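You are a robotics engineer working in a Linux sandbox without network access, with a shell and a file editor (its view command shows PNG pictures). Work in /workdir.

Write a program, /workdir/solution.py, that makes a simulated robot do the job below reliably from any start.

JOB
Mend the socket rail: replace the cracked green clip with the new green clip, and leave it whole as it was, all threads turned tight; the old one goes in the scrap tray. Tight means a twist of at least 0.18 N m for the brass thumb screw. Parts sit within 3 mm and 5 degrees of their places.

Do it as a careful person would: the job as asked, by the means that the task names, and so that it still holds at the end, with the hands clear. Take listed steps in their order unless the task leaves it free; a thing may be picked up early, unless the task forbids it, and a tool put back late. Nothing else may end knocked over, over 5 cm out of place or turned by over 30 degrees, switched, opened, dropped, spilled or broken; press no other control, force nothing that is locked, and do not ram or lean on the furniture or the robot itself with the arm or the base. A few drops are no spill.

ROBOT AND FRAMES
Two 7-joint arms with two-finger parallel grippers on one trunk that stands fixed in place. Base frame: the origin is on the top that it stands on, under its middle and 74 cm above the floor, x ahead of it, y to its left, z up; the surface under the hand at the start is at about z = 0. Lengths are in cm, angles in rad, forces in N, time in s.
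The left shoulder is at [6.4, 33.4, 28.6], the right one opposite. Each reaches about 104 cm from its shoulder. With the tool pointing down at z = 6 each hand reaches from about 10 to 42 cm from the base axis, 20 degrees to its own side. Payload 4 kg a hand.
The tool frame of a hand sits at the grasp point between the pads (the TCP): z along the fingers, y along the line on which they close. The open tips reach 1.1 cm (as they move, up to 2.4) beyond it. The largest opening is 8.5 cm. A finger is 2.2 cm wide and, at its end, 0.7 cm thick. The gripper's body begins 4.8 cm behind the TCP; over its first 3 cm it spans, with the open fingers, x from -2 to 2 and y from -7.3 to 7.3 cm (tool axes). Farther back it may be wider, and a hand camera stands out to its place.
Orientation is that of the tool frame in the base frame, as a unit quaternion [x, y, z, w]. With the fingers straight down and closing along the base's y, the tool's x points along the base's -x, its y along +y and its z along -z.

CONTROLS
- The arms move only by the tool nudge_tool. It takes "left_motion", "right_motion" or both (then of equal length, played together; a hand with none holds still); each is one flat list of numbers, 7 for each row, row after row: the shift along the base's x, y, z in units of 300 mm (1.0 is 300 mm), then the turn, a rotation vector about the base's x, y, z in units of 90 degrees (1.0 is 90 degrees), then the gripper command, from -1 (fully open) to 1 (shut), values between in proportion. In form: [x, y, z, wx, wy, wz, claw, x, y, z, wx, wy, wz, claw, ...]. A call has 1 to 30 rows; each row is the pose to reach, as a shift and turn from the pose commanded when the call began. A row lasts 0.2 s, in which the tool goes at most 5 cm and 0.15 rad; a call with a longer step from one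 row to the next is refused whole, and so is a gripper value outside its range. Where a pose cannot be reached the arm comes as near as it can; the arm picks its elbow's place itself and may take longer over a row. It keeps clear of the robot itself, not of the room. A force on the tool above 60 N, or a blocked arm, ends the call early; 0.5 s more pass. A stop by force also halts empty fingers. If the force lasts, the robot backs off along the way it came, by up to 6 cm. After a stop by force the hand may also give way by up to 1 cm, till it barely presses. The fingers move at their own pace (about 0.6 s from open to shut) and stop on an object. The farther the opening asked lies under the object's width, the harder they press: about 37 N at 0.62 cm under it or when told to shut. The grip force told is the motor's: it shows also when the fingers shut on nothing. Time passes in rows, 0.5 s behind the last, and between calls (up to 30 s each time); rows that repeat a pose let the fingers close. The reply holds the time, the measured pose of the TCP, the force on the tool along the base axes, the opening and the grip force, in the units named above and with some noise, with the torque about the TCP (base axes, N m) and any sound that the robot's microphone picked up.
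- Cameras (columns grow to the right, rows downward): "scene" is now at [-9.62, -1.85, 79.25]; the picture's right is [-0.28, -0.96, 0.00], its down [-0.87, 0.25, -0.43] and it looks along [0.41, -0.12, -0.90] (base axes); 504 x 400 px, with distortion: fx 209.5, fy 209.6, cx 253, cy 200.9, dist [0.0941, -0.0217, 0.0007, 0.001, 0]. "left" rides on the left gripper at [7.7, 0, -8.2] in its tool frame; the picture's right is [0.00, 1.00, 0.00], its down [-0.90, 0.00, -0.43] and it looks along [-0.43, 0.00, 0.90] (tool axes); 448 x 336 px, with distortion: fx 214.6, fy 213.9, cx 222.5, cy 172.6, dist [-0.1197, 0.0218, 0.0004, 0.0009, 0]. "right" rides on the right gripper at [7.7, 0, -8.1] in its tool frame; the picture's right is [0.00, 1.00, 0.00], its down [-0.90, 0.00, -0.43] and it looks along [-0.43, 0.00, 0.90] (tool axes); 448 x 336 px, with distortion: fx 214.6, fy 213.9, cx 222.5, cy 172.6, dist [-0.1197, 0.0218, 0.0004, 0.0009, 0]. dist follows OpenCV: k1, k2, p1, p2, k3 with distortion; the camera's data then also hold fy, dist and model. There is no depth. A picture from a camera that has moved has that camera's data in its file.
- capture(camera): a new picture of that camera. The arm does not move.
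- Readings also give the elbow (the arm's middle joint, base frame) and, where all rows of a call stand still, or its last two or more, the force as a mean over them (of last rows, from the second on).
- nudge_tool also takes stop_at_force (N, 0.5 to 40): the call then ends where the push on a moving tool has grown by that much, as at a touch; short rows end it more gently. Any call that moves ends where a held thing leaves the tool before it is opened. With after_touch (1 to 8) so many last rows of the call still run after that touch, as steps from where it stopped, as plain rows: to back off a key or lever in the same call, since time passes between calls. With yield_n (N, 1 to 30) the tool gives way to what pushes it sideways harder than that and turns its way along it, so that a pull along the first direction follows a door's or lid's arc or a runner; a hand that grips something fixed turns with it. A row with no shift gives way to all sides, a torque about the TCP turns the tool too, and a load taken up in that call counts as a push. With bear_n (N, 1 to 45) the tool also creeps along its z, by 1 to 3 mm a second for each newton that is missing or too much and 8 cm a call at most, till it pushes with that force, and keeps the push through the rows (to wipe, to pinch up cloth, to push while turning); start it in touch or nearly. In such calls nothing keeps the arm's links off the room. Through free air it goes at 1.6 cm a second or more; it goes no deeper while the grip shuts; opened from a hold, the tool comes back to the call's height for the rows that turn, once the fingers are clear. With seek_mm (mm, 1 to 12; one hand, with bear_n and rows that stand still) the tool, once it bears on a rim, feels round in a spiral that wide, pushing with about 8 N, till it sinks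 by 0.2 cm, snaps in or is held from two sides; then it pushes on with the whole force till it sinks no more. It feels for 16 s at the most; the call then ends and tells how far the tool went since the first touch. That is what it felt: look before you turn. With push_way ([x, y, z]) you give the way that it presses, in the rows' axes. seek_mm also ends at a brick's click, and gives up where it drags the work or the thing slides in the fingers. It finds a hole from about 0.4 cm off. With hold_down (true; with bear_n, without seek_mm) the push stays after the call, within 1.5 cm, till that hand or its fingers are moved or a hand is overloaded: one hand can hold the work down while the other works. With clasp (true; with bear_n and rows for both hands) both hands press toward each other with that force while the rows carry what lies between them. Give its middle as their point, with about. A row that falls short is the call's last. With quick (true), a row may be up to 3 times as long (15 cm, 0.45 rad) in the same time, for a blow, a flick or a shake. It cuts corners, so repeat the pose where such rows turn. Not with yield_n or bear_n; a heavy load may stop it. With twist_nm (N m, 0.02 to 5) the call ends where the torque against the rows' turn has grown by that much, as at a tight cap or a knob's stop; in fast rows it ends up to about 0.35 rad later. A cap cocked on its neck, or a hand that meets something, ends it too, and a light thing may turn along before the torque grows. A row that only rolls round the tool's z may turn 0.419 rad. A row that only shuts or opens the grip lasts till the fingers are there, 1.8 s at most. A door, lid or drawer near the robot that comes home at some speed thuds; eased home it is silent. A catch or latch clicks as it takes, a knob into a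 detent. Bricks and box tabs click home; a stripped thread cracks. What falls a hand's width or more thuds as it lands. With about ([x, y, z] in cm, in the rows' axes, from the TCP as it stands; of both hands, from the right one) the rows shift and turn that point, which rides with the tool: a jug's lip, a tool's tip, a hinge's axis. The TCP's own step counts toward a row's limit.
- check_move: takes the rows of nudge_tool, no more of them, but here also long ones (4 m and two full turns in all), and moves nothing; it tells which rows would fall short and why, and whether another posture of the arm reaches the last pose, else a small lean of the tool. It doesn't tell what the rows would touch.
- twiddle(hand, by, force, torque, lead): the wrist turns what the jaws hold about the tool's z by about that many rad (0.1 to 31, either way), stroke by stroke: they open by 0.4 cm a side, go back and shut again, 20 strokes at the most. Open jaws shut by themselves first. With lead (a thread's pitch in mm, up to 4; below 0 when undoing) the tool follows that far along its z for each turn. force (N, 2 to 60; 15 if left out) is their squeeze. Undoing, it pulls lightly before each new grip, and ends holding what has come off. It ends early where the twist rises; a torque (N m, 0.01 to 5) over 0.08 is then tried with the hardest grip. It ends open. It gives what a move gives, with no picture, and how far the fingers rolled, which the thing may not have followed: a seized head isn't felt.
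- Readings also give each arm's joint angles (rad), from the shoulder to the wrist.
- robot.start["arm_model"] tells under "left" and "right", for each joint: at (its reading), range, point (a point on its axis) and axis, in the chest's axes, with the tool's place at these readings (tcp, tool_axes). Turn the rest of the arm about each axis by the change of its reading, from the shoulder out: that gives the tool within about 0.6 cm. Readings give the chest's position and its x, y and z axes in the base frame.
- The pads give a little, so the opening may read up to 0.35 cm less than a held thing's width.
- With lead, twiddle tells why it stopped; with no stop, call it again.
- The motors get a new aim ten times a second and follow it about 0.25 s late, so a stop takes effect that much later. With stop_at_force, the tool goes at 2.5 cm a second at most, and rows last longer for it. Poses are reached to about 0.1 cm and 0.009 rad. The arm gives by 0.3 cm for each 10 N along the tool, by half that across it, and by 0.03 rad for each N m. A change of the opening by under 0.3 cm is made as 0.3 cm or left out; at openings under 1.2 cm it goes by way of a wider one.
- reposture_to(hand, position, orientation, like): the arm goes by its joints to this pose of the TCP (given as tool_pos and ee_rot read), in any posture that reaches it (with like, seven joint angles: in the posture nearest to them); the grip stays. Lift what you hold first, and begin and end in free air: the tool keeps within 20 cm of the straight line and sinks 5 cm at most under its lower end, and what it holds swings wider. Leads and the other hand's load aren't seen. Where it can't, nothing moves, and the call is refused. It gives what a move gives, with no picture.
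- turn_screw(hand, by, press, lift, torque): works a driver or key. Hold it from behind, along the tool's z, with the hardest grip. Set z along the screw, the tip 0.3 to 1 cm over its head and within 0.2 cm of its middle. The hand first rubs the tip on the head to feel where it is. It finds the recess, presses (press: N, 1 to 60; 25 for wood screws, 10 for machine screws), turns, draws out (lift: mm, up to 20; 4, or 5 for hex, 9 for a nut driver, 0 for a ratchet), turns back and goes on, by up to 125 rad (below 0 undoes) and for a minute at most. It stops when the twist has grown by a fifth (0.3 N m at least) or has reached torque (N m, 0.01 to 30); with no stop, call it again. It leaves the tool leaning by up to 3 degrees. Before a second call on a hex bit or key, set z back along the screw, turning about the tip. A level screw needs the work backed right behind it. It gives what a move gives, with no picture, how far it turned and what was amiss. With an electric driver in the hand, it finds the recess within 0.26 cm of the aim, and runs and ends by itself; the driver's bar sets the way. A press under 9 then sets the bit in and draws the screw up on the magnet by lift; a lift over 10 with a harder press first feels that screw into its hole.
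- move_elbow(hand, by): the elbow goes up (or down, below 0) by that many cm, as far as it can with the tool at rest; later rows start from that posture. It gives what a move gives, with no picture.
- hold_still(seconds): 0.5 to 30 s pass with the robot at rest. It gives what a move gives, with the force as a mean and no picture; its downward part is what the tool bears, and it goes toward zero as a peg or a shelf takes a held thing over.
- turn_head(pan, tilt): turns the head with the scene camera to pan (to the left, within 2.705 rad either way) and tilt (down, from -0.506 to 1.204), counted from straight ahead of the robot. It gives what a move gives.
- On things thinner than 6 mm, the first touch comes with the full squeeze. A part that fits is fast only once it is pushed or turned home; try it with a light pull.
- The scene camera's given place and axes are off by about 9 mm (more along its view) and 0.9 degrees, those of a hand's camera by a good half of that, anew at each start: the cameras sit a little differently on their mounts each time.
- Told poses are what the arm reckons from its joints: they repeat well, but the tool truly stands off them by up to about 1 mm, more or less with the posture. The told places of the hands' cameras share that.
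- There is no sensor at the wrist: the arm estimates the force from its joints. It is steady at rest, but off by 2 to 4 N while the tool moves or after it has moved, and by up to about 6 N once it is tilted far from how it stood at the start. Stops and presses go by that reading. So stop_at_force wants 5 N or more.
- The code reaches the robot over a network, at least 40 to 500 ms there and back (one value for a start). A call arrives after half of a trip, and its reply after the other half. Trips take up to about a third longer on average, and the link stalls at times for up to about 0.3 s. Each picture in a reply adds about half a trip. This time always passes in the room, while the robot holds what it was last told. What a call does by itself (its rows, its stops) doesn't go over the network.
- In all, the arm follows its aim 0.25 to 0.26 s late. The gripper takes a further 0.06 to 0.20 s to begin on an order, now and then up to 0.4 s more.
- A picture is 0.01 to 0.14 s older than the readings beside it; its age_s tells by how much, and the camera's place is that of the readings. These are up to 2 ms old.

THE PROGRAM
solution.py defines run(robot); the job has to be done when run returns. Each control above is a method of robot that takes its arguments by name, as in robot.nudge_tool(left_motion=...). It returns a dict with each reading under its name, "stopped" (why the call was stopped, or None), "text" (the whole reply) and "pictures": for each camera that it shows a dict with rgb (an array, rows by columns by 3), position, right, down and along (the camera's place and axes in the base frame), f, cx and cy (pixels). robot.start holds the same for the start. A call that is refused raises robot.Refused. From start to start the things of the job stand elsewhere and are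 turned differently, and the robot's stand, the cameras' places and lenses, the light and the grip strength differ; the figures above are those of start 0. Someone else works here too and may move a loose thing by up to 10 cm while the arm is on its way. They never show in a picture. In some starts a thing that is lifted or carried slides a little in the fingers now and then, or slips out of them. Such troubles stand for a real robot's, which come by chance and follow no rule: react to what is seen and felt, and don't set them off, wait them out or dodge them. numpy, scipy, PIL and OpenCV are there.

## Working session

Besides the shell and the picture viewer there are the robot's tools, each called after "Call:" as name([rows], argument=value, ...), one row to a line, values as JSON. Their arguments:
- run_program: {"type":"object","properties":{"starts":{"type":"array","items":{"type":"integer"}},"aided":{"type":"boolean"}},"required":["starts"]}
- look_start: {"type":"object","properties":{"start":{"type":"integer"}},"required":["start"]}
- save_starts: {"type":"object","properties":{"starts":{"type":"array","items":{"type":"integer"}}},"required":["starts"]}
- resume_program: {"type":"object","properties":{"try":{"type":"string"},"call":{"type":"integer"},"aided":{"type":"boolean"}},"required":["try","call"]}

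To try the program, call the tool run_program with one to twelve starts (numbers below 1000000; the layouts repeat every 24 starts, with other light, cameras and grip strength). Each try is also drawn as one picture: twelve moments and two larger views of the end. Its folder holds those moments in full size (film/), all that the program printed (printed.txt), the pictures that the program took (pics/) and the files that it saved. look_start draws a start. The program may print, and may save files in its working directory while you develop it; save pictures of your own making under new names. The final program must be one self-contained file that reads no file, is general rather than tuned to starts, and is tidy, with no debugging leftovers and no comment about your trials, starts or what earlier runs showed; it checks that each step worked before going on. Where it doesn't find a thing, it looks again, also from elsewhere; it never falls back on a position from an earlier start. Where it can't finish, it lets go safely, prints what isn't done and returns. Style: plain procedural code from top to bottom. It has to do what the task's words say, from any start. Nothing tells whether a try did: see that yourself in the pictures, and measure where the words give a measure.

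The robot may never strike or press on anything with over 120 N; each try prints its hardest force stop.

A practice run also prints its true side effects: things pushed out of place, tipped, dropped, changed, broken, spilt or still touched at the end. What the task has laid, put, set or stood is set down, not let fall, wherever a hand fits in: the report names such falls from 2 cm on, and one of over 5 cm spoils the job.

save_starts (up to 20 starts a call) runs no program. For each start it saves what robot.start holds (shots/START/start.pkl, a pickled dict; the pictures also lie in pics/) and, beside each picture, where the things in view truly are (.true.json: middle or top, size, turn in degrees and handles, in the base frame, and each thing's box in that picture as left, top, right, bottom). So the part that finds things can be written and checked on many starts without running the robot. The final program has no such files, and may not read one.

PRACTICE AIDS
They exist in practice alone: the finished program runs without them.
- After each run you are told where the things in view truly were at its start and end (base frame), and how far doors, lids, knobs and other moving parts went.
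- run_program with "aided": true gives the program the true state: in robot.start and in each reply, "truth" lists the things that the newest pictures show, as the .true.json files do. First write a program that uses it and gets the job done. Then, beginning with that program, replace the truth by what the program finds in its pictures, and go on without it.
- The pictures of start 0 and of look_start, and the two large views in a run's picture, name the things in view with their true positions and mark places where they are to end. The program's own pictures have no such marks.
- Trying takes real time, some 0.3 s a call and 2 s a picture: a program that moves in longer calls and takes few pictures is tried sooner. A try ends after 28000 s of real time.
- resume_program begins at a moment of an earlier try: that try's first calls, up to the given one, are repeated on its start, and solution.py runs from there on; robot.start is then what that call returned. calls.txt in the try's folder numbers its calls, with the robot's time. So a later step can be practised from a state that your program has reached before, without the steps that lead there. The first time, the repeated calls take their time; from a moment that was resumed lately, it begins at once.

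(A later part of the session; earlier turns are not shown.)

Call:
run_program(starts=[549,557,560,568,553,548,550,551,552,554,555,556])

```text
start 549: the program ran to its end; ended at 827 s after 284 calls; force stops 0; side effects: none; picture: runs/050_start549/film.png
truly, at the start (base frame, cm): socket rail board middle [24.5, -27.1, 1.9], turned -32.0 degrees; red clip middle [10.9, -18.6, 3.6], turned -32.0 degrees; red-banded socket middle [10.9, -18.6, 5.6], turned -32.0 degrees; white clip middle [14.1, -20.6, 3.6], turned -32.0 degrees; white-banded socket middle [14.1, -20.6, 5.6], turned -32.0 degrees; yellow clip middle [17.3, -22.6, 3.6], turned -32.0 degrees; yellow-banded socket middle [17.3, -22.6, 5.6], turned -32.0 degrees; green clip middle [3.4, -9.3, 1.4], turned -35.0 degrees; green-banded socket middle [20.6, -24.6, 5.6], turned -32.0 degrees; orange clip middle [23.8, -26.6, 3.6], turned -32.0 degrees; orange-banded socket middle [23.8, -26.6, 5.6], turned -32.0 degrees; blue clip middle [27.1, -28.6, 3.6], turned -32.0 degrees; blue-banded socket middle [27.1, -28.6, 5.6], turned -32.0 degrees; end stop middle [30.8, -31.0, 3.0], turned -32.0 degrees; brass thumb screw middle [31.8, -31.6, 3.8], turned -32.0 degrees; cracked green clip middle [20.6, -24.6, 3.6], turned -32.0 degrees
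truly, at the end (base frame, cm): socket rail board middle [24.5, -27.0, 1.9], turned -32.0 degrees; red clip middle [10.8, -18.5, 3.6], turned -32.0 degrees; red-banded socket middle [10.9, -18.5, 5.6], turned -32.0 degrees; white clip middle [14.1, -20.5, 3.6], turned -32.0 degrees; white-banded socket middle [14.1, -20.5, 5.6], turned -32.0 degrees; yellow clip middle [17.3, -22.6, 3.6], turned -32.0 degrees; yellow-banded socket middle [17.3, -22.6, 5.6], turned -32.0 degrees; green clip middle [20.5, -24.6, 3.6], turned -32.0 degrees; green-banded socket middle [20.6, -24.5, 5.6], turned -32.0 degrees; orange clip middle [23.7, -26.6, 3.6], turned -32.0 degrees; orange-banded socket middle [23.8, -26.6, 5.6], turned -33.0 degrees; blue clip middle [26.9, -28.6, 3.6], turned -32.0 degrees; blue-banded socket middle [27.0, -28.6, 5.6], turned -32.0 degrees; end stop middle [30.7, -31.0, 3.0], turned -33.0 degrees; brass thumb screw middle [31.7, -31.6, 3.8], turned 93.0 degrees; cracked green clip middle [48.6, -55.1, 1.8], turned -45.0 degrees
The socket rail is mended.

start 557: the program ran to its end; ended at 923 s after 288 calls; force stops 0; side effects: none; picture: runs/050_start557/film.png
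truly, at the start (base frame, cm): socket rail board middle [26.4, 25.2, 1.9], turned -102.0 degrees; red clip middle [29.7, 41.0, 3.6], turned -102.0 degrees; red-banded socket middle [29.7, 41.0, 5.6], turned -102.0 degrees; white clip middle [28.9, 37.3, 3.6], turned -102.0 degrees; white-banded socket middle [28.9, 37.3, 5.6], turned -102.0 degrees; yellow clip middle [28.1, 33.5, 3.6], turned -102.0 degrees; yellow-banded socket middle [28.1, 33.5, 5.6], turned -102.0 degrees; green clip middle [4.7, 51.5, 1.4], turned -81.0 degrees; green-banded socket middle [27.4, 29.8, 5.6], turned -102.0 degrees; orange clip middle [26.6, 26.1, 3.6], turned -102.0 degrees; orange-banded socket middle [26.6, 26.1, 5.6], turned -102.0 degrees; blue clip middle [25.8, 22.3, 3.6], turned -102.0 degrees; blue-banded socket middle [25.8, 22.3, 5.6], turned -102.0 degrees; end stop middle [24.9, 18.0, 3.0], turned -102.0 degrees; brass thumb screw middle [24.7, 16.9, 3.8], turned -102.0 degrees; cracked green clip middle [27.4, 29.8, 3.6], turned -102.0 degrees
truly, at the end (base frame, cm): socket rail board middle [26.2, 25.3, 1.9], turned -102.0 degrees; red clip middle [29.5, 41.0, 3.6], turned -102.0 degrees; red-banded socket middle [29.5, 41.0, 5.6], turned -102.0 degrees; white clip middle [28.7, 37.3, 3.6], turned -102.0 degrees; white-banded socket middle [28.7, 37.3, 5.6], turned -102.0 degrees; yellow clip middle [27.9, 33.5, 3.6], turned -102.0 degrees; yellow-banded socket middle [27.9, 33.6, 5.6], turned -103.0 degrees; green clip middle [27.1, 29.8, 3.6], turned -102.0 degrees; green-banded socket middle [27.1, 29.8, 5.6], turned -102.0 degrees; orange clip middle [26.3, 26.1, 3.6], turned -102.0 degrees; orange-banded socket middle [26.3, 26.1, 5.6], turned -102.0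 degrees; blue clip middle [25.6, 22.4, 3.6], turned -101.0 degrees; blue-banded socket middle [25.5, 22.4, 5.6], turned -103.0 degrees; end stop middle [24.6, 18.0, 3.0], turned -101.0 degrees; brass thumb screw middle [24.4, 17.0, 3.8], turned 77.0 degrees; cracked green clip middle [15.3, -12.9, 1.8], turned -30.0 degrees
The socket rail is mended.

start 560: the program ran to its end; ended at 824 s after 255 calls; force stops 0; side effects: none; picture: runs/050_start560/film.png
truly, at the start (base frame, cm): socket rail board middle [30.0, 39.8, 1.9], turned -90.0 degrees; red clip middle [30.2, 55.9, 3.6], turned -90.0 degrees; red-banded socket middle [30.2, 55.9, 5.6], turned -90.0 degrees; white clip middle [30.1, 52.1, 3.6], turned -90.0 degrees; white-banded socket middle [30.1, 52.1, 5.6], turned -90.0 degrees; yellow clip middle [30.1, 48.3, 3.6], turned -90.0 degrees; yellow-banded socket middle [30.1, 48.3, 5.6], turned -90.0 degrees; green clip middle [5.9, 43.8, 1.4], turned -110.0 degrees; green-banded socket middle [30.1, 44.4, 5.6], turned -90.0 degrees; orange clip middle [30.0, 40.6, 3.6], turned -90.0 degrees; orange-banded socket middle [30.0, 40.6, 5.6], turned -90.0 degrees; blue clip middle [30.0, 36.8, 3.6], turned -90.0 degrees; blue-banded socket middle [30.0, 36.8, 5.6], turned -90.0 degrees; end stop middle [30.0, 32.4, 3.0], turned -90.0 degrees; brass thumb screw middle [29.9, 31.3, 3.8], turned -90.0 degrees; cracked green clip middle [30.1, 44.4, 3.6], turned -90.0 degrees
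truly, at the end (base frame, cm): socket rail board middle [29.9, 39.7, 1.9], turned -91.0 degrees; red clip middle [30.1, 55.8, 3.6], turned -91.0 degrees; red-banded socket middle [30.1, 55.8, 5.6], turned -91.0 degrees; white clip middle [30.1, 52.0, 3.6], turned -91.0 degrees; white-banded socket middle [30.1, 52.0, 5.6], turned -91.0 degrees; yellow clip middle [30.0, 48.2, 3.6], turned -91.0 degrees; yellow-banded socket middle [30.0, 48.2, 5.6], turned -91.0 degrees; green clip middle [30.0, 44.4, 3.6], turned -91.0 degrees; green-banded socket middle [30.0, 44.3, 5.6], turned -90.0 degrees; orange clip middle [29.9, 40.5, 3.6], turned -91.0 degrees; orange-banded socket middle [29.9, 40.6, 5.6], turned -92.0 degrees; blue clip middle [29.8, 36.7, 3.6], turned -91.0 degrees; blue-banded socket middle [29.8, 36.8, 5.6], turned -89.0 degrees; end stop middle [29.8, 32.2, 3.0], turned -91.0 degrees; brass thumb screw middle [29.8, 31.2, 3.8], turned 106.0 degrees; cracked green clip middle [15.1, -13.2, 1.8], turned 31.0 degrees
The socket rail is mended.

start 568: the program ran to its end; ended at 810 s after 256 calls; force stops 0; side effects: none; picture: runs/050_start568/film.png
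truly, at the start (base frame, cm): socket rail board middle [42.0, 34.3, 1.9], turned -133.0 degrees; red clip middle [52.9, 46.1, 3.6], turned -133.0 degrees; red-banded socket middle [52.9, 46.1, 5.6], turned -133.0 degrees; white clip middle [50.3, 43.3, 3.6], turned -133.0 degrees; white-banded socket middle [50.3, 43.3, 5.6], turned -133.0 degrees; yellow clip middle [47.7, 40.5, 3.6], turned -133.0 degrees; yellow-banded socket middle [47.7, 40.5, 5.6], turned -133.0 degrees; green clip middle [33.6, 51.3, 1.4], turned -142.0 degrees; green-banded socket middle [45.2, 37.8, 5.6], turned -133.0 degrees; orange clip middle [42.6, 35.0, 3.6], turned -133.0 degrees; orange-banded socket middle [42.6, 35.0, 5.6], turned -133.0 degrees; blue clip middle [40.0, 32.2, 3.6], turned -133.0 degrees; blue-banded socket middle [40.0, 32.2, 5.6], turned -133.0 degrees; end stop middle [36.9, 28.9, 3.0], turned -133.0 degrees; brass thumb screw middle [36.2, 28.1, 3.8], turned -133.0 degrees; cracked green clip middle [45.2, 37.8, 3.6], turned -133.0 degrees
truly, at the end (base frame, cm): socket rail board middle [41.9, 34.4, 1.9], turned -133.0 degrees; red-banded socket middle [52.9, 46.2, 5.6], turned -133.0 degrees; white-banded socket middle [50.3, 43.4, 5.6], turned -133.0 degrees; yellow clip middle [47.7, 40.6, 3.6], turned -133.0 degrees; yellow-banded socket middle [47.7, 40.6, 5.6], turned -133.0 degrees; green clip middle [45.1, 37.8, 3.6], turned -133.0 degrees; green-banded socket middle [45.0, 37.8, 5.6], turned -133.0 degrees; orange clip middle [42.4, 35.0, 3.6], turned -133.0 degrees; orange-banded socket middle [42.5, 35.0, 5.6], turned -133.0 degrees; blue clip middle [39.8, 32.2, 3.6], turned -133.0 degrees; blue-banded socket middle [39.8, 32.3, 5.6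], turned -133.0 degrees; end stop middle [36.8, 28.9, 3.0], turned -132.0 degrees; brass thumb screw middle [36.1, 28.2, 3.8], turned -40.0 degrees; cracked green clip middle [17.8, 19.0, 1.8], turned -143.0 degrees; scrap tray top [17.5, 18.7, 0.4], turned -143.0 degrees; socket rail leaflet middle [47.2, 9.1, 13.3], turned -121.0 degrees
The socket rail is mended.

start 553: the program ran to its end; ended at 799 s after 273 calls; force stops 0; side effects: none; picture: runs/050_start553/film.png
truly, at the start (base frame, cm): socket rail board middle [33.3, -25.6, 1.9], turned -52.0 degrees; red clip middle [23.4, -12.9, 3.6], turned -52.0 degrees; red-banded socket middle [23.4, -12.9, 5.6], turned -52.0 degrees; white clip middle [25.7, -15.9, 3.6], turned -52.0 degrees; white-banded socket middle [25.7, -15.9, 5.6], turned -52.0 degrees; yellow clip middle [28.1, -18.9, 3.6], turned -52.0 degrees; yellow-banded socket middle [28.1, -18.9, 5.6], turned -52.0 degrees; green clip middle [2.4, -15.3, 1.4], turned -12.0 degrees; green-banded socket middle [30.4, -21.9, 5.6], turned -52.0 degrees; orange clip middle [32.8, -24.9, 3.6], turned -52.0 degrees; orange-banded socket middle [32.8, -24.9, 5.6], turned -52.0 degrees; blue clip middle [35.2, -27.9, 3.6], turned -52.0 degrees; blue-banded socket middle [35.2, -27.9, 5.6], turned -52.0 degrees; end stop middle [37.9, -31.4, 3.0], turned -52.0 degrees; brass thumb screw middle [38.6, -32.2, 3.8], turned -52.0 degrees; cracked green clip middle [30.4, -21.9, 3.6], turned -52.0 degrees
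truly, at the end (base frame, cm): socket rail board middle [33.4, -25.5, 1.9], turned -52.0 degrees; red clip middle [23.5, -12.9, 3.6], turned -52.0 degrees; red-banded socket middle [23.5, -12.9, 5.6], turned -52.0 degrees; white clip middle [25.9, -15.8, 3.6], turned -52.0 degrees; white-banded socket middle [25.8, -15.8, 5.6], turned -52.0 degrees; yellow clip middle [28.2, -18.8, 3.6], turned -52.0 degrees; yellow-banded socket middle [28.2, -18.8, 5.6], turned -52.0 degrees; green clip middle [30.5, -21.9, 3.6], turned -52.0 degrees; green-banded socket middle [30.6, -21.8, 5.6], turned -50.0 degrees; orange clip middle [32.8, -24.9, 3.6], turned -52.0 degrees; orange-banded socket middle [32.8, -24.9, 5.6], turned -51.0 degrees; blue clip middle [35.2, -27.8, 3.6], turned -51.0 degrees; blue-banded socket middle [35.2, -27.8, 5.6], turned -52.0 degrees; end stop middle [38.0, -31.4, 3.0], turned -52.0 degrees; brass thumb screw middle [38.7, -32.2, 3.8], turned 64.0 degrees; cracked green clip middle [48.7, -54.9, 1.8], turned -45.0 degrees
The socket rail is mended.

start 548: the program ran to its end; ended at 792 s after 274 calls; force stops 0; side effects: none; picture: runs/050_start548/film.png
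truly, at the start (base frame, cm): socket rail board middle [23.4, -31.9, 1.9], turned -41.0 degrees; red clip middle [11.3, -21.3, 3.6], turned -41.0 degrees; red-banded socket middle [11.3, -21.3, 5.6], turned -41.0 degrees; white clip middle [14.1, -23.8, 3.6], turned -41.0 degrees; white-banded socket middle [14.1, -23.8, 5.6], turned -41.0 degrees; yellow clip middle [17.0, -26.3, 3.6], turned -41.0 degrees; yellow-banded socket middle [17.0, -26.3, 5.6], turned -41.0 degrees; green clip middle [-5.1, -23.0, 1.4], turned -24.0 degrees; green-banded socket middle [19.9, -28.8, 5.6], turned -41.0 degrees; orange clip middle [22.7, -31.3, 3.6], turned -41.0 degrees; orange-banded socket middle [22.7, -31.3, 5.6], turned -41.0 degrees; blue clip middle [25.6, -33.8, 3.6], turned -41.0 degrees; blue-banded socket middle [25.6, -33.8, 5.6], turned -41.0 degrees; end stop middle [28.9, -36.8, 3.0], turned -41.0 degrees; brass thumb screw middle [29.8, -37.5, 3.8], turned -41.0 degrees; cracked green clip middle [19.9, -28.8, 3.6], turned -41.0 degrees
truly, at the end (base frame, cm): socket rail board middle [23.3, -31.9, 1.9], turned -42.0 degrees; red clip middle [11.3, -21.3, 3.6], turned -41.0 degrees; red-banded socket middle [11.3, -21.3, 5.6], turned -41.0 degrees; white clip middle [14.1, -23.8, 3.6], turned -41.0 degrees; white-banded socket middle [14.1, -23.8, 5.6], turned -41.0 degrees; yellow clip middle [17.0, -26.3, 3.6], turned -41.0 degrees; yellow-banded socket middle [17.0, -26.3, 5.6], turned -41.0 degrees; green clip middle [19.8, -28.8, 3.6], turned -41.0 degrees; green-banded socket middle [19.9, -28.8, 5.6], turned -42.0 degrees; orange clip middle [22.7, -31.3, 3.6], turned -41.0 degrees; orange-banded socket middle [22.7, -31.3, 5.6], turned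 -41.0 degrees; blue clip middle [25.5, -33.9, 3.6], turned -41.0 degrees; blue-banded socket middle [25.5, -33.9, 5.6], turned -41.0 degrees; end stop middle [28.9, -36.9, 3.0], turned -42.0 degrees; brass thumb screw middle [29.7, -37.6, 3.8], turned 117.0 degrees; cracked green clip middle [48.6, -55.0, 1.8], turned -45.0 degrees
The socket rail is mended.

start 550: the program ran to its end; ended at 895 s after 291 calls; force stops 0; side effects: none; picture: runs/050_start550/film.png
truly, at the start (base frame, cm): socket rail board middle [29.4, -27.5, 1.9], turned -18.0 degrees; red clip middle [14.2, -22.4, 3.6], turned -18.0 degrees; red-banded socket middle [14.2, -22.4, 5.6], turned -18.0 degrees; white clip middle [17.8, -23.6, 3.6], turned -18.0 degrees; white-banded socket middle [17.8, -23.6, 5.6], turned -18.0 degrees; yellow clip middle [21.4, -24.8, 3.6], turned -18.0 degrees; yellow-banded socket middle [21.4, -24.8, 5.6], turned -18.0 degrees; green clip middle [1.2, -25.1, 1.4], turned -32.0 degrees; green-banded socket middle [25.0, -26.0, 5.6], turned -18.0 degrees; orange clip middle [28.6, -27.2, 3.6], turned -18.0 degrees; orange-banded socket middle [28.6, -27.2, 5.6], turned -18.0 degrees; blue clip middle [32.2, -28.4, 3.6], turned -18.0 degrees; blue-banded socket middle [32.2, -28.4, 5.6], turned -18.0 degrees; end stop middle [36.5, -29.8, 3.0], turned -18.0 degrees; brass thumb screw middle [37.5, -30.1, 3.8], turned -18.0 degrees; cracked green clip middle [25.0, -26.0, 3.6], turned -18.0 degrees
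truly, at the end (base frame, cm): socket rail board middle [29.2, -27.3, 1.9], turned -19.0 degrees; red clip middle [13.9, -22.1, 3.6], turned -19.0 degrees; red-banded socket middle [13.9, -22.0, 5.6], turned -19.0 degrees; white clip middle [17.5, -23.3, 3.6], turned -19.0 degrees; white-banded socket middle [17.5, -23.2, 5.6], turned -19.0 degrees; yellow clip middle [21.1, -24.5, 3.6], turned -19.0 degrees; yellow-banded socket middle [21.1, -24.5, 5.6], turned -19.0 degrees; green clip middle [24.7, -25.8, 3.6], turned -19.0 degrees; green-banded socket middle [24.8, -25.9, 5.6], turned -18.0 degrees; orange clip middle [28.3, -27.0, 3.6], turned -19.0 degrees; orange-banded socket middle [28.3, -27.1, 5.6], turned -17.0 degrees; blue clip middle [31.9, -28.3, 3.6], turned -19.0 degrees; blue-banded socket middle [31.9, -28.3, 5.6], turned -19.0 degrees; end stop middle [36.3, -29.7, 3.0], turned -19.0 degrees; brass thumb screw middle [37.2, -30.0, 3.8], turned 105.0 degrees; cracked green clip middle [48.6, -55.1, 1.8], turned -45.0 degrees
The socket rail is mended.

start 551: the program ran to its end; ended at 884 s after 272 calls; force stops 0; side effects: none; picture: runs/050_start551/film.png
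truly, at the start (base frame, cm): socket rail board middle [31.8, -24.2, 1.9], turned -53.0 degrees; red clip middle [22.1, -11.4, 3.6], turned -53.0 degrees; red-banded socket middle [22.1, -11.4, 5.6], turned -53.0 degrees; white clip middle [24.4, -14.5, 3.6], turned -53.0 degrees; white-banded socket middle [24.4, -14.5, 5.6], turned -53.0 degrees; yellow clip middle [26.7, -17.5, 3.6], turned -53.0 degrees; yellow-banded socket middle [26.7, -17.5, 5.6], turned -53.0 degrees; green clip middle [-3.2, -28.0, 1.4], turned -19.0 degrees; green-banded socket middle [29.0, -20.5, 5.6], turned -53.0 degrees; orange clip middle [31.3, -23.6, 3.6], turned -53.0 degrees; orange-banded socket middle [31.3, -23.6, 5.6], turned -53.0 degrees; blue clip middle [33.6, -26.6, 3.6], turned -53.0 degrees; blue-banded socket middle [33.6, -26.6, 5.6], turned -53.0 degrees; end stop middle [36.3, -30.1, 3.0], turned -53.0 degrees; brass thumb screw middle [37.0, -31.0, 3.8], turned -53.0 degrees; cracked green clip middle [29.0, -20.5, 3.6], turned -53.0 degrees
truly, at the end (base frame, cm): socket rail board middle [31.7, -24.2, 1.9], turned -53.0 degrees; red clip middle [22.1, -11.3, 3.6], turned -53.0 degrees; red-banded socket middle [22.1, -11.3, 5.6], turned -52.0 degrees; white clip middle [24.3, -14.4, 3.6], turned -54.0 degrees; white-banded socket middle [24.4, -14.3, 5.6], turned -55.0 degrees; yellow clip middle [26.6, -17.4, 3.6], turned -53.0 degrees; yellow-banded socket middle [26.7, -17.4, 5.6], turned -54.0 degrees; green clip middle [28.9, -20.5, 3.6], turned -53.0 degrees; green-banded socket middle [29.0, -20.4, 5.6], turned -52.0 degrees; orange clip middle [31.2, -23.5, 3.6], turned -53.0 degrees; orange-banded socket middle [31.2, -23.5, 5.6], turned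 -52.0 degrees; blue clip middle [33.5, -26.6, 3.6], turned -53.0 degrees; blue-banded socket middle [33.5, -26.5, 5.6], turned -52.0 degrees; end stop middle [36.2, -30.2, 3.0], turned -53.0 degrees; brass thumb screw middle [36.7, -31.1, 3.8], turned 94.0 degrees; cracked green clip middle [48.6, -55.1, 1.8], turned -45.0 degrees
The socket rail is mended.

start 552: the program ran to its end; ended at 786 s after 255 calls; force stops 0; side effects: none; picture: runs/050_start552/film.png
truly, at the start (base frame, cm): socket rail board middle [19.7, -17.6, 1.9], turned -72.0 degrees; red clip middle [14.6, -2.3, 3.6], turned -72.0 degrees; red-banded socket middle [14.6, -2.3, 5.6], turned -72.0 degrees; white clip middle [15.8, -5.9, 3.6], turned -72.0 degrees; white-banded socket middle [15.8, -5.9, 5.6], turned -72.0 degrees; yellow clip middle [17.0, -9.5, 3.6], turned -72.0 degrees; yellow-banded socket middle [17.0, -9.5, 5.6], turned -72.0 degrees; green clip middle [-3.0, -17.8, 1.4], turned -61.0 degrees; green-banded socket middle [18.2, -13.2, 5.6], turned -72.0 degrees; orange clip middle [19.4, -16.8, 3.6], turned -72.0 degrees; orange-banded socket middle [19.4, -16.8, 5.6], turned -72.0 degrees; blue clip middle [20.6, -20.4, 3.6], turned -72.0 degrees; blue-banded socket middle [20.6, -20.4, 5.6], turned -72.0 degrees; end stop middle [22.0, -24.6, 3.0], turned -72.0 degrees; brass thumb screw middle [22.3, -25.7, 3.8], turned -72.0 degrees; cracked green clip middle [18.2, -13.2, 3.6], turned -72.0 degrees
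truly, at the end (base frame, cm): socket rail board middle [19.7, -17.5, 1.9], turned -72.0 degrees; red clip middle [14.6, -2.3, 3.6], turned -72.0 degrees; red-banded socket middle [14.7, -2.3, 5.6], turned -71.0 degrees; white clip middle [15.8, -5.9, 3.6], turned -72.0 degrees; white-banded socket middle [15.9, -5.9, 5.6], turned -72.0 degrees; yellow clip middle [17.1, -9.5, 3.6], turned -72.0 degrees; yellow-banded socket middle [17.1, -9.5, 5.6], turned -72.0 degrees; green clip middle [18.3, -13.1, 3.6], turned -72.0 degrees; green-banded socket middle [18.4, -13.1, 5.6], turned -72.0 degrees; orange clip middle [19.5, -16.7, 3.6], turned -72.0 degrees; orange-banded socket middle [19.6, -16.7, 5.6], turned -72.0 degrees; blue clip middle [20.7, -20.3, 3.6], turned -72.0 degrees; blue-banded socket middle [20.7, -20.3, 5.6], turned -71.0 degrees; end stop middle [22.0, -24.6, 3.0], turned -74.0 degrees; brass thumb screw middle [22.4, -25.6, 3.8], turned 43.0 degrees; cracked green clip middle [41.5, -47.8, 1.8], turned -75.0 degrees
The socket rail is mended.

start 554: the program ran to its end; ended at 918 s after 439 calls; force stops 0; side effects: none; picture: runs/050_start554/film.png
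truly, at the start (base frame, cm): socket rail board middle [32.1, -28.4, 1.9], turned -43.0 degrees; red clip middle [20.3, -17.5, 3.6], turned -43.0 degrees; red-banded socket middle [20.3, -17.5, 5.6], turned -43.0 degrees; white clip middle [23.1, -20.0, 3.6], turned -43.0 degrees; white-banded socket middle [23.1, -20.0, 5.6], turned -43.0 degrees; yellow clip middle [25.9, -22.6, 3.6], turned -43.0 degrees; yellow-banded socket middle [25.9, -22.6, 5.6], turned -43.0 degrees; green clip middle [6.7, -13.7, 1.4], turned -65.0 degrees; green-banded socket middle [28.7, -25.2, 5.6], turned -43.0 degrees; orange clip middle [31.5, -27.8, 3.6], turned -43.0 degrees; orange-banded socket middle [31.5, -27.8, 5.6], turned -43.0 degrees; blue clip middle [34.3, -30.4, 3.6], turned -43.0 degrees; blue-banded socket middle [34.3, -30.4, 5.6], turned -43.0 degrees; end stop middle [37.5, -33.4, 3.0], turned -43.0 degrees; brass thumb screw middle [38.3, -34.2, 3.8], turned -43.0 degrees; cracked green clip middle [28.7, -25.2, 3.6], turned -43.0 degrees
truly, at the end (base frame, cm): socket rail board middle [31.8, -28.2, 1.9], turned -43.0 degrees; red clip middle [20.0, -17.3, 3.6], turned -43.0 degrees; red-banded socket middle [20.0, -17.2, 5.6], turned -43.0 degrees; white clip middle [22.8, -19.8, 3.6], turned -43.0 degrees; white-banded socket middle [22.8, -19.8, 5.6], turned -43.0 degrees; yellow clip middle [25.6, -22.4, 3.6], turned -43.0 degrees; yellow-banded socket middle [25.6, -22.4, 5.6], turned -43.0 degrees; green clip middle [28.4, -24.9, 3.6], turned -43.0 degrees; green-banded socket middle [28.4, -25.0, 5.6], turned -42.0 degrees; orange clip middle [31.2, -27.5, 3.6], turned -43.0 degrees; orange-banded socket middle [31.2, -27.6, 5.6], turned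 -43.0 degrees; blue clip middle [34.1, -30.2, 3.6], turned -43.0 degrees; blue-banded socket middle [34.1, -30.2, 5.6], turned -43.0 degrees; end stop middle [41.1, -36.6, 3.0], turned -42.0 degrees; brass thumb screw middle [40.7, -50.6, 1.3], turned -71.0 degrees; cracked green clip middle [48.8, -55.1, 1.8], turned -45.0 degrees
Stopped because the thumb screw cannot be gripped. Not done: tighten the thumb screw; check the rail; take the hands clear

start 555: the program ran to its end; ended at 767 s after 244 calls; force stops 0; side effects: none; picture: runs/050_start555/film.png
truly, at the start (base frame, cm): socket rail board middle [44.6, 30.9, 1.9], turned -117.0 degrees; red clip middle [51.9, 45.2, 3.6], turned -117.0 degrees; red-banded socket middle [51.9, 45.2, 5.6], turned -117.0 degrees; white clip middle [50.2, 41.8, 3.6], turned -117.0 degrees; white-banded socket middle [50.2, 41.8, 5.6], turned -117.0 degrees; yellow clip middle [48.5, 38.4, 3.6], turned -117.0 degrees; yellow-banded socket middle [48.5, 38.4, 5.6], turned -117.0 degrees; green clip middle [46.0, 56.2, 1.4], turned -147.0 degrees; green-banded socket middle [46.7, 35.0, 5.6], turned -117.0 degrees; orange clip middle [45.0, 31.7, 3.6], turned -117.0 degrees; orange-banded socket middle [45.0, 31.7, 5.6], turned -117.0 degrees; blue clip middle [43.3, 28.3, 3.6], turned -117.0 degrees; blue-banded socket middle [43.3, 28.3, 5.6], turned -117.0 degrees; end stop middle [41.3, 24.3, 3.0], turned -117.0 degrees; brass thumb screw middle [40.8, 23.3, 3.8], turned -117.0 degrees; cracked green clip middle [46.7, 35.0, 3.6], turned -117.0 degrees
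truly, at the end (base frame, cm): socket rail board middle [44.6, 30.9, 1.9], turned -117.0 degrees; red clip middle [51.9, 45.2, 3.6], turned -117.0 degrees; red-banded socket middle [51.9, 45.2, 5.6], turned -117.0 degrees; white clip middle [50.2, 41.8, 3.6], turned -117.0 degrees; white-banded socket middle [50.1, 41.8, 5.6], turned -117.0 degrees; yellow clip middle [48.4, 38.5, 3.6], turned -117.0 degrees; yellow-banded socket middle [48.4, 38.4, 5.6], turned -117.0 degrees; green clip middle [46.6, 35.1, 3.6], turned -117.0 degrees; green-banded socket middle [46.7, 35.1, 5.6], turned -116.0 degrees; orange clip middle [44.9, 31.6, 3.6], turned -117.0 degrees; orange-banded socket middle [44.9, 31.6, 5.6], turned -117.0 degrees; blue clip middle [43.2, 28.3, 3.6], turned -117.0 degrees; blue-banded socket middle [43.2, 28.3, 5.6], turned -117.0 degrees; end stop middle [41.2, 24.2, 3.0], turned -116.0 degrees; brass thumb screw middle [40.7, 23.3, 3.8], turned 79.0 degrees; cracked green clip middle [16.6, 19.2, 1.8], turned -127.0 degrees
The socket rail is mended.

start 556: the program ran to its end; ended at 794 s after 263 calls; force stops 0; side effects: none; picture: runs/050_start556/film.png
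truly, at the start (base frame, cm): socket rail board middle [17.7, -19.3, 1.9], turned -44.0 degrees; red clip middle [6.2, -8.1, 3.6], turned -44.0 degrees; red-banded socket middle [6.2, -8.1, 5.6], turned -44.0 degrees; white clip middle [8.9, -10.7, 3.6], turned -44.0 degrees; white-banded socket middle [8.9, -10.7, 5.6], turned -44.0 degrees; yellow clip middle [11.6, -13.4, 3.6], turned -44.0 degrees; yellow-banded socket middle [11.6, -13.4, 5.6], turned -44.0 degrees; green clip middle [-2.1, -19.3, 1.4], turned 4.0 degrees; green-banded socket middle [14.4, -16.1, 5.6], turned -44.0 degrees; orange clip middle [17.1, -18.7, 3.6], turned -44.0 degrees; orange-banded socket middle [17.1, -18.7, 5.6], turned -44.0 degrees; blue clip middle [19.8, -21.4, 3.6], turned -44.0 degrees; blue-banded socket middle [19.8, -21.4, 5.6], turned -44.0 degrees; end stop middle [23.0, -24.5, 3.0], turned -44.0 degrees; brass thumb screw middle [23.8, -25.3, 3.8], turned -44.0 degrees; cracked green clip middle [14.4, -16.1, 3.6], turned -44.0 degrees
truly, at the end (base frame, cm): socket rail board middle [17.7, -19.2, 1.9], turned -44.0 degrees; red clip middle [6.1, -8.0, 3.6], turned -44.0 degrees; red-banded socket middle [6.1, -8.0, 5.6], turned -44.0 degrees; white clip middle [8.9, -10.7, 3.6], turned -44.0 degrees; white-banded socket middle [8.9, -10.7, 5.6], turned -44.0 degrees; yellow clip middle [11.6, -13.3, 3.6], turned -44.0 degrees; yellow-banded socket middle [11.6, -13.3, 5.6], turned -44.0 degrees; green clip middle [14.3, -16.0, 3.6], turned -44.0 degrees; green-banded socket middle [14.3, -16.1, 5.6], turned -44.0 degrees; orange clip middle [17.1, -18.6, 3.6], turned -44.0 degrees; orange-banded socket middle [17.1, -18.6, 5.6], turned -44.0 degrees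; blue clip middle [19.9, -21.3, 3.6], turned -43.0 degrees; blue-banded socket middle [19.9, -21.3, 5.6], turned -45.0 degrees; end stop middle [23.1, -24.4, 3.0], turned -44.0 degrees; brass thumb screw middle [23.8, -25.1, 3.8], turned 146.0 degrees; cracked green clip middle [48.3, -54.8, 1.8], turned 15.0 degrees
The socket rail is mended.
```

```bash
cd /workdir && ls && ls runs | tail -20 && cat runs/050_start554/printed.txt | tail -30 && wc -l src/*.py && cmp solution.py dev/solution_050.py && echo same
```

```text
__pycache__
dev
fk.sh
fs.sh
lay.py
mk.sh
pics
runs
shots
solution.py
src
start0
sw.sh
tw.sh
049_start540
049_start541
049_start542
049_start543
049_start544
049_start545
049_start546
049_start547
050_start548
050_start549
050_start550
050_start551
050_start552
050_start553
050_start554
050_start555
050_start556
050_start557
050_start560
050_start568
Stopped because the thumb screw cannot be gripped. Not done: tighten the thumb screw; check the rail; take the hands clear
  193 src/a_base.py
  289 src/b_vision.py
  233 src/c_motion.py
  398 src/d_handle.py
  283 src/e_job.py
   95 src/z_dev.py
 1491 total
same
```

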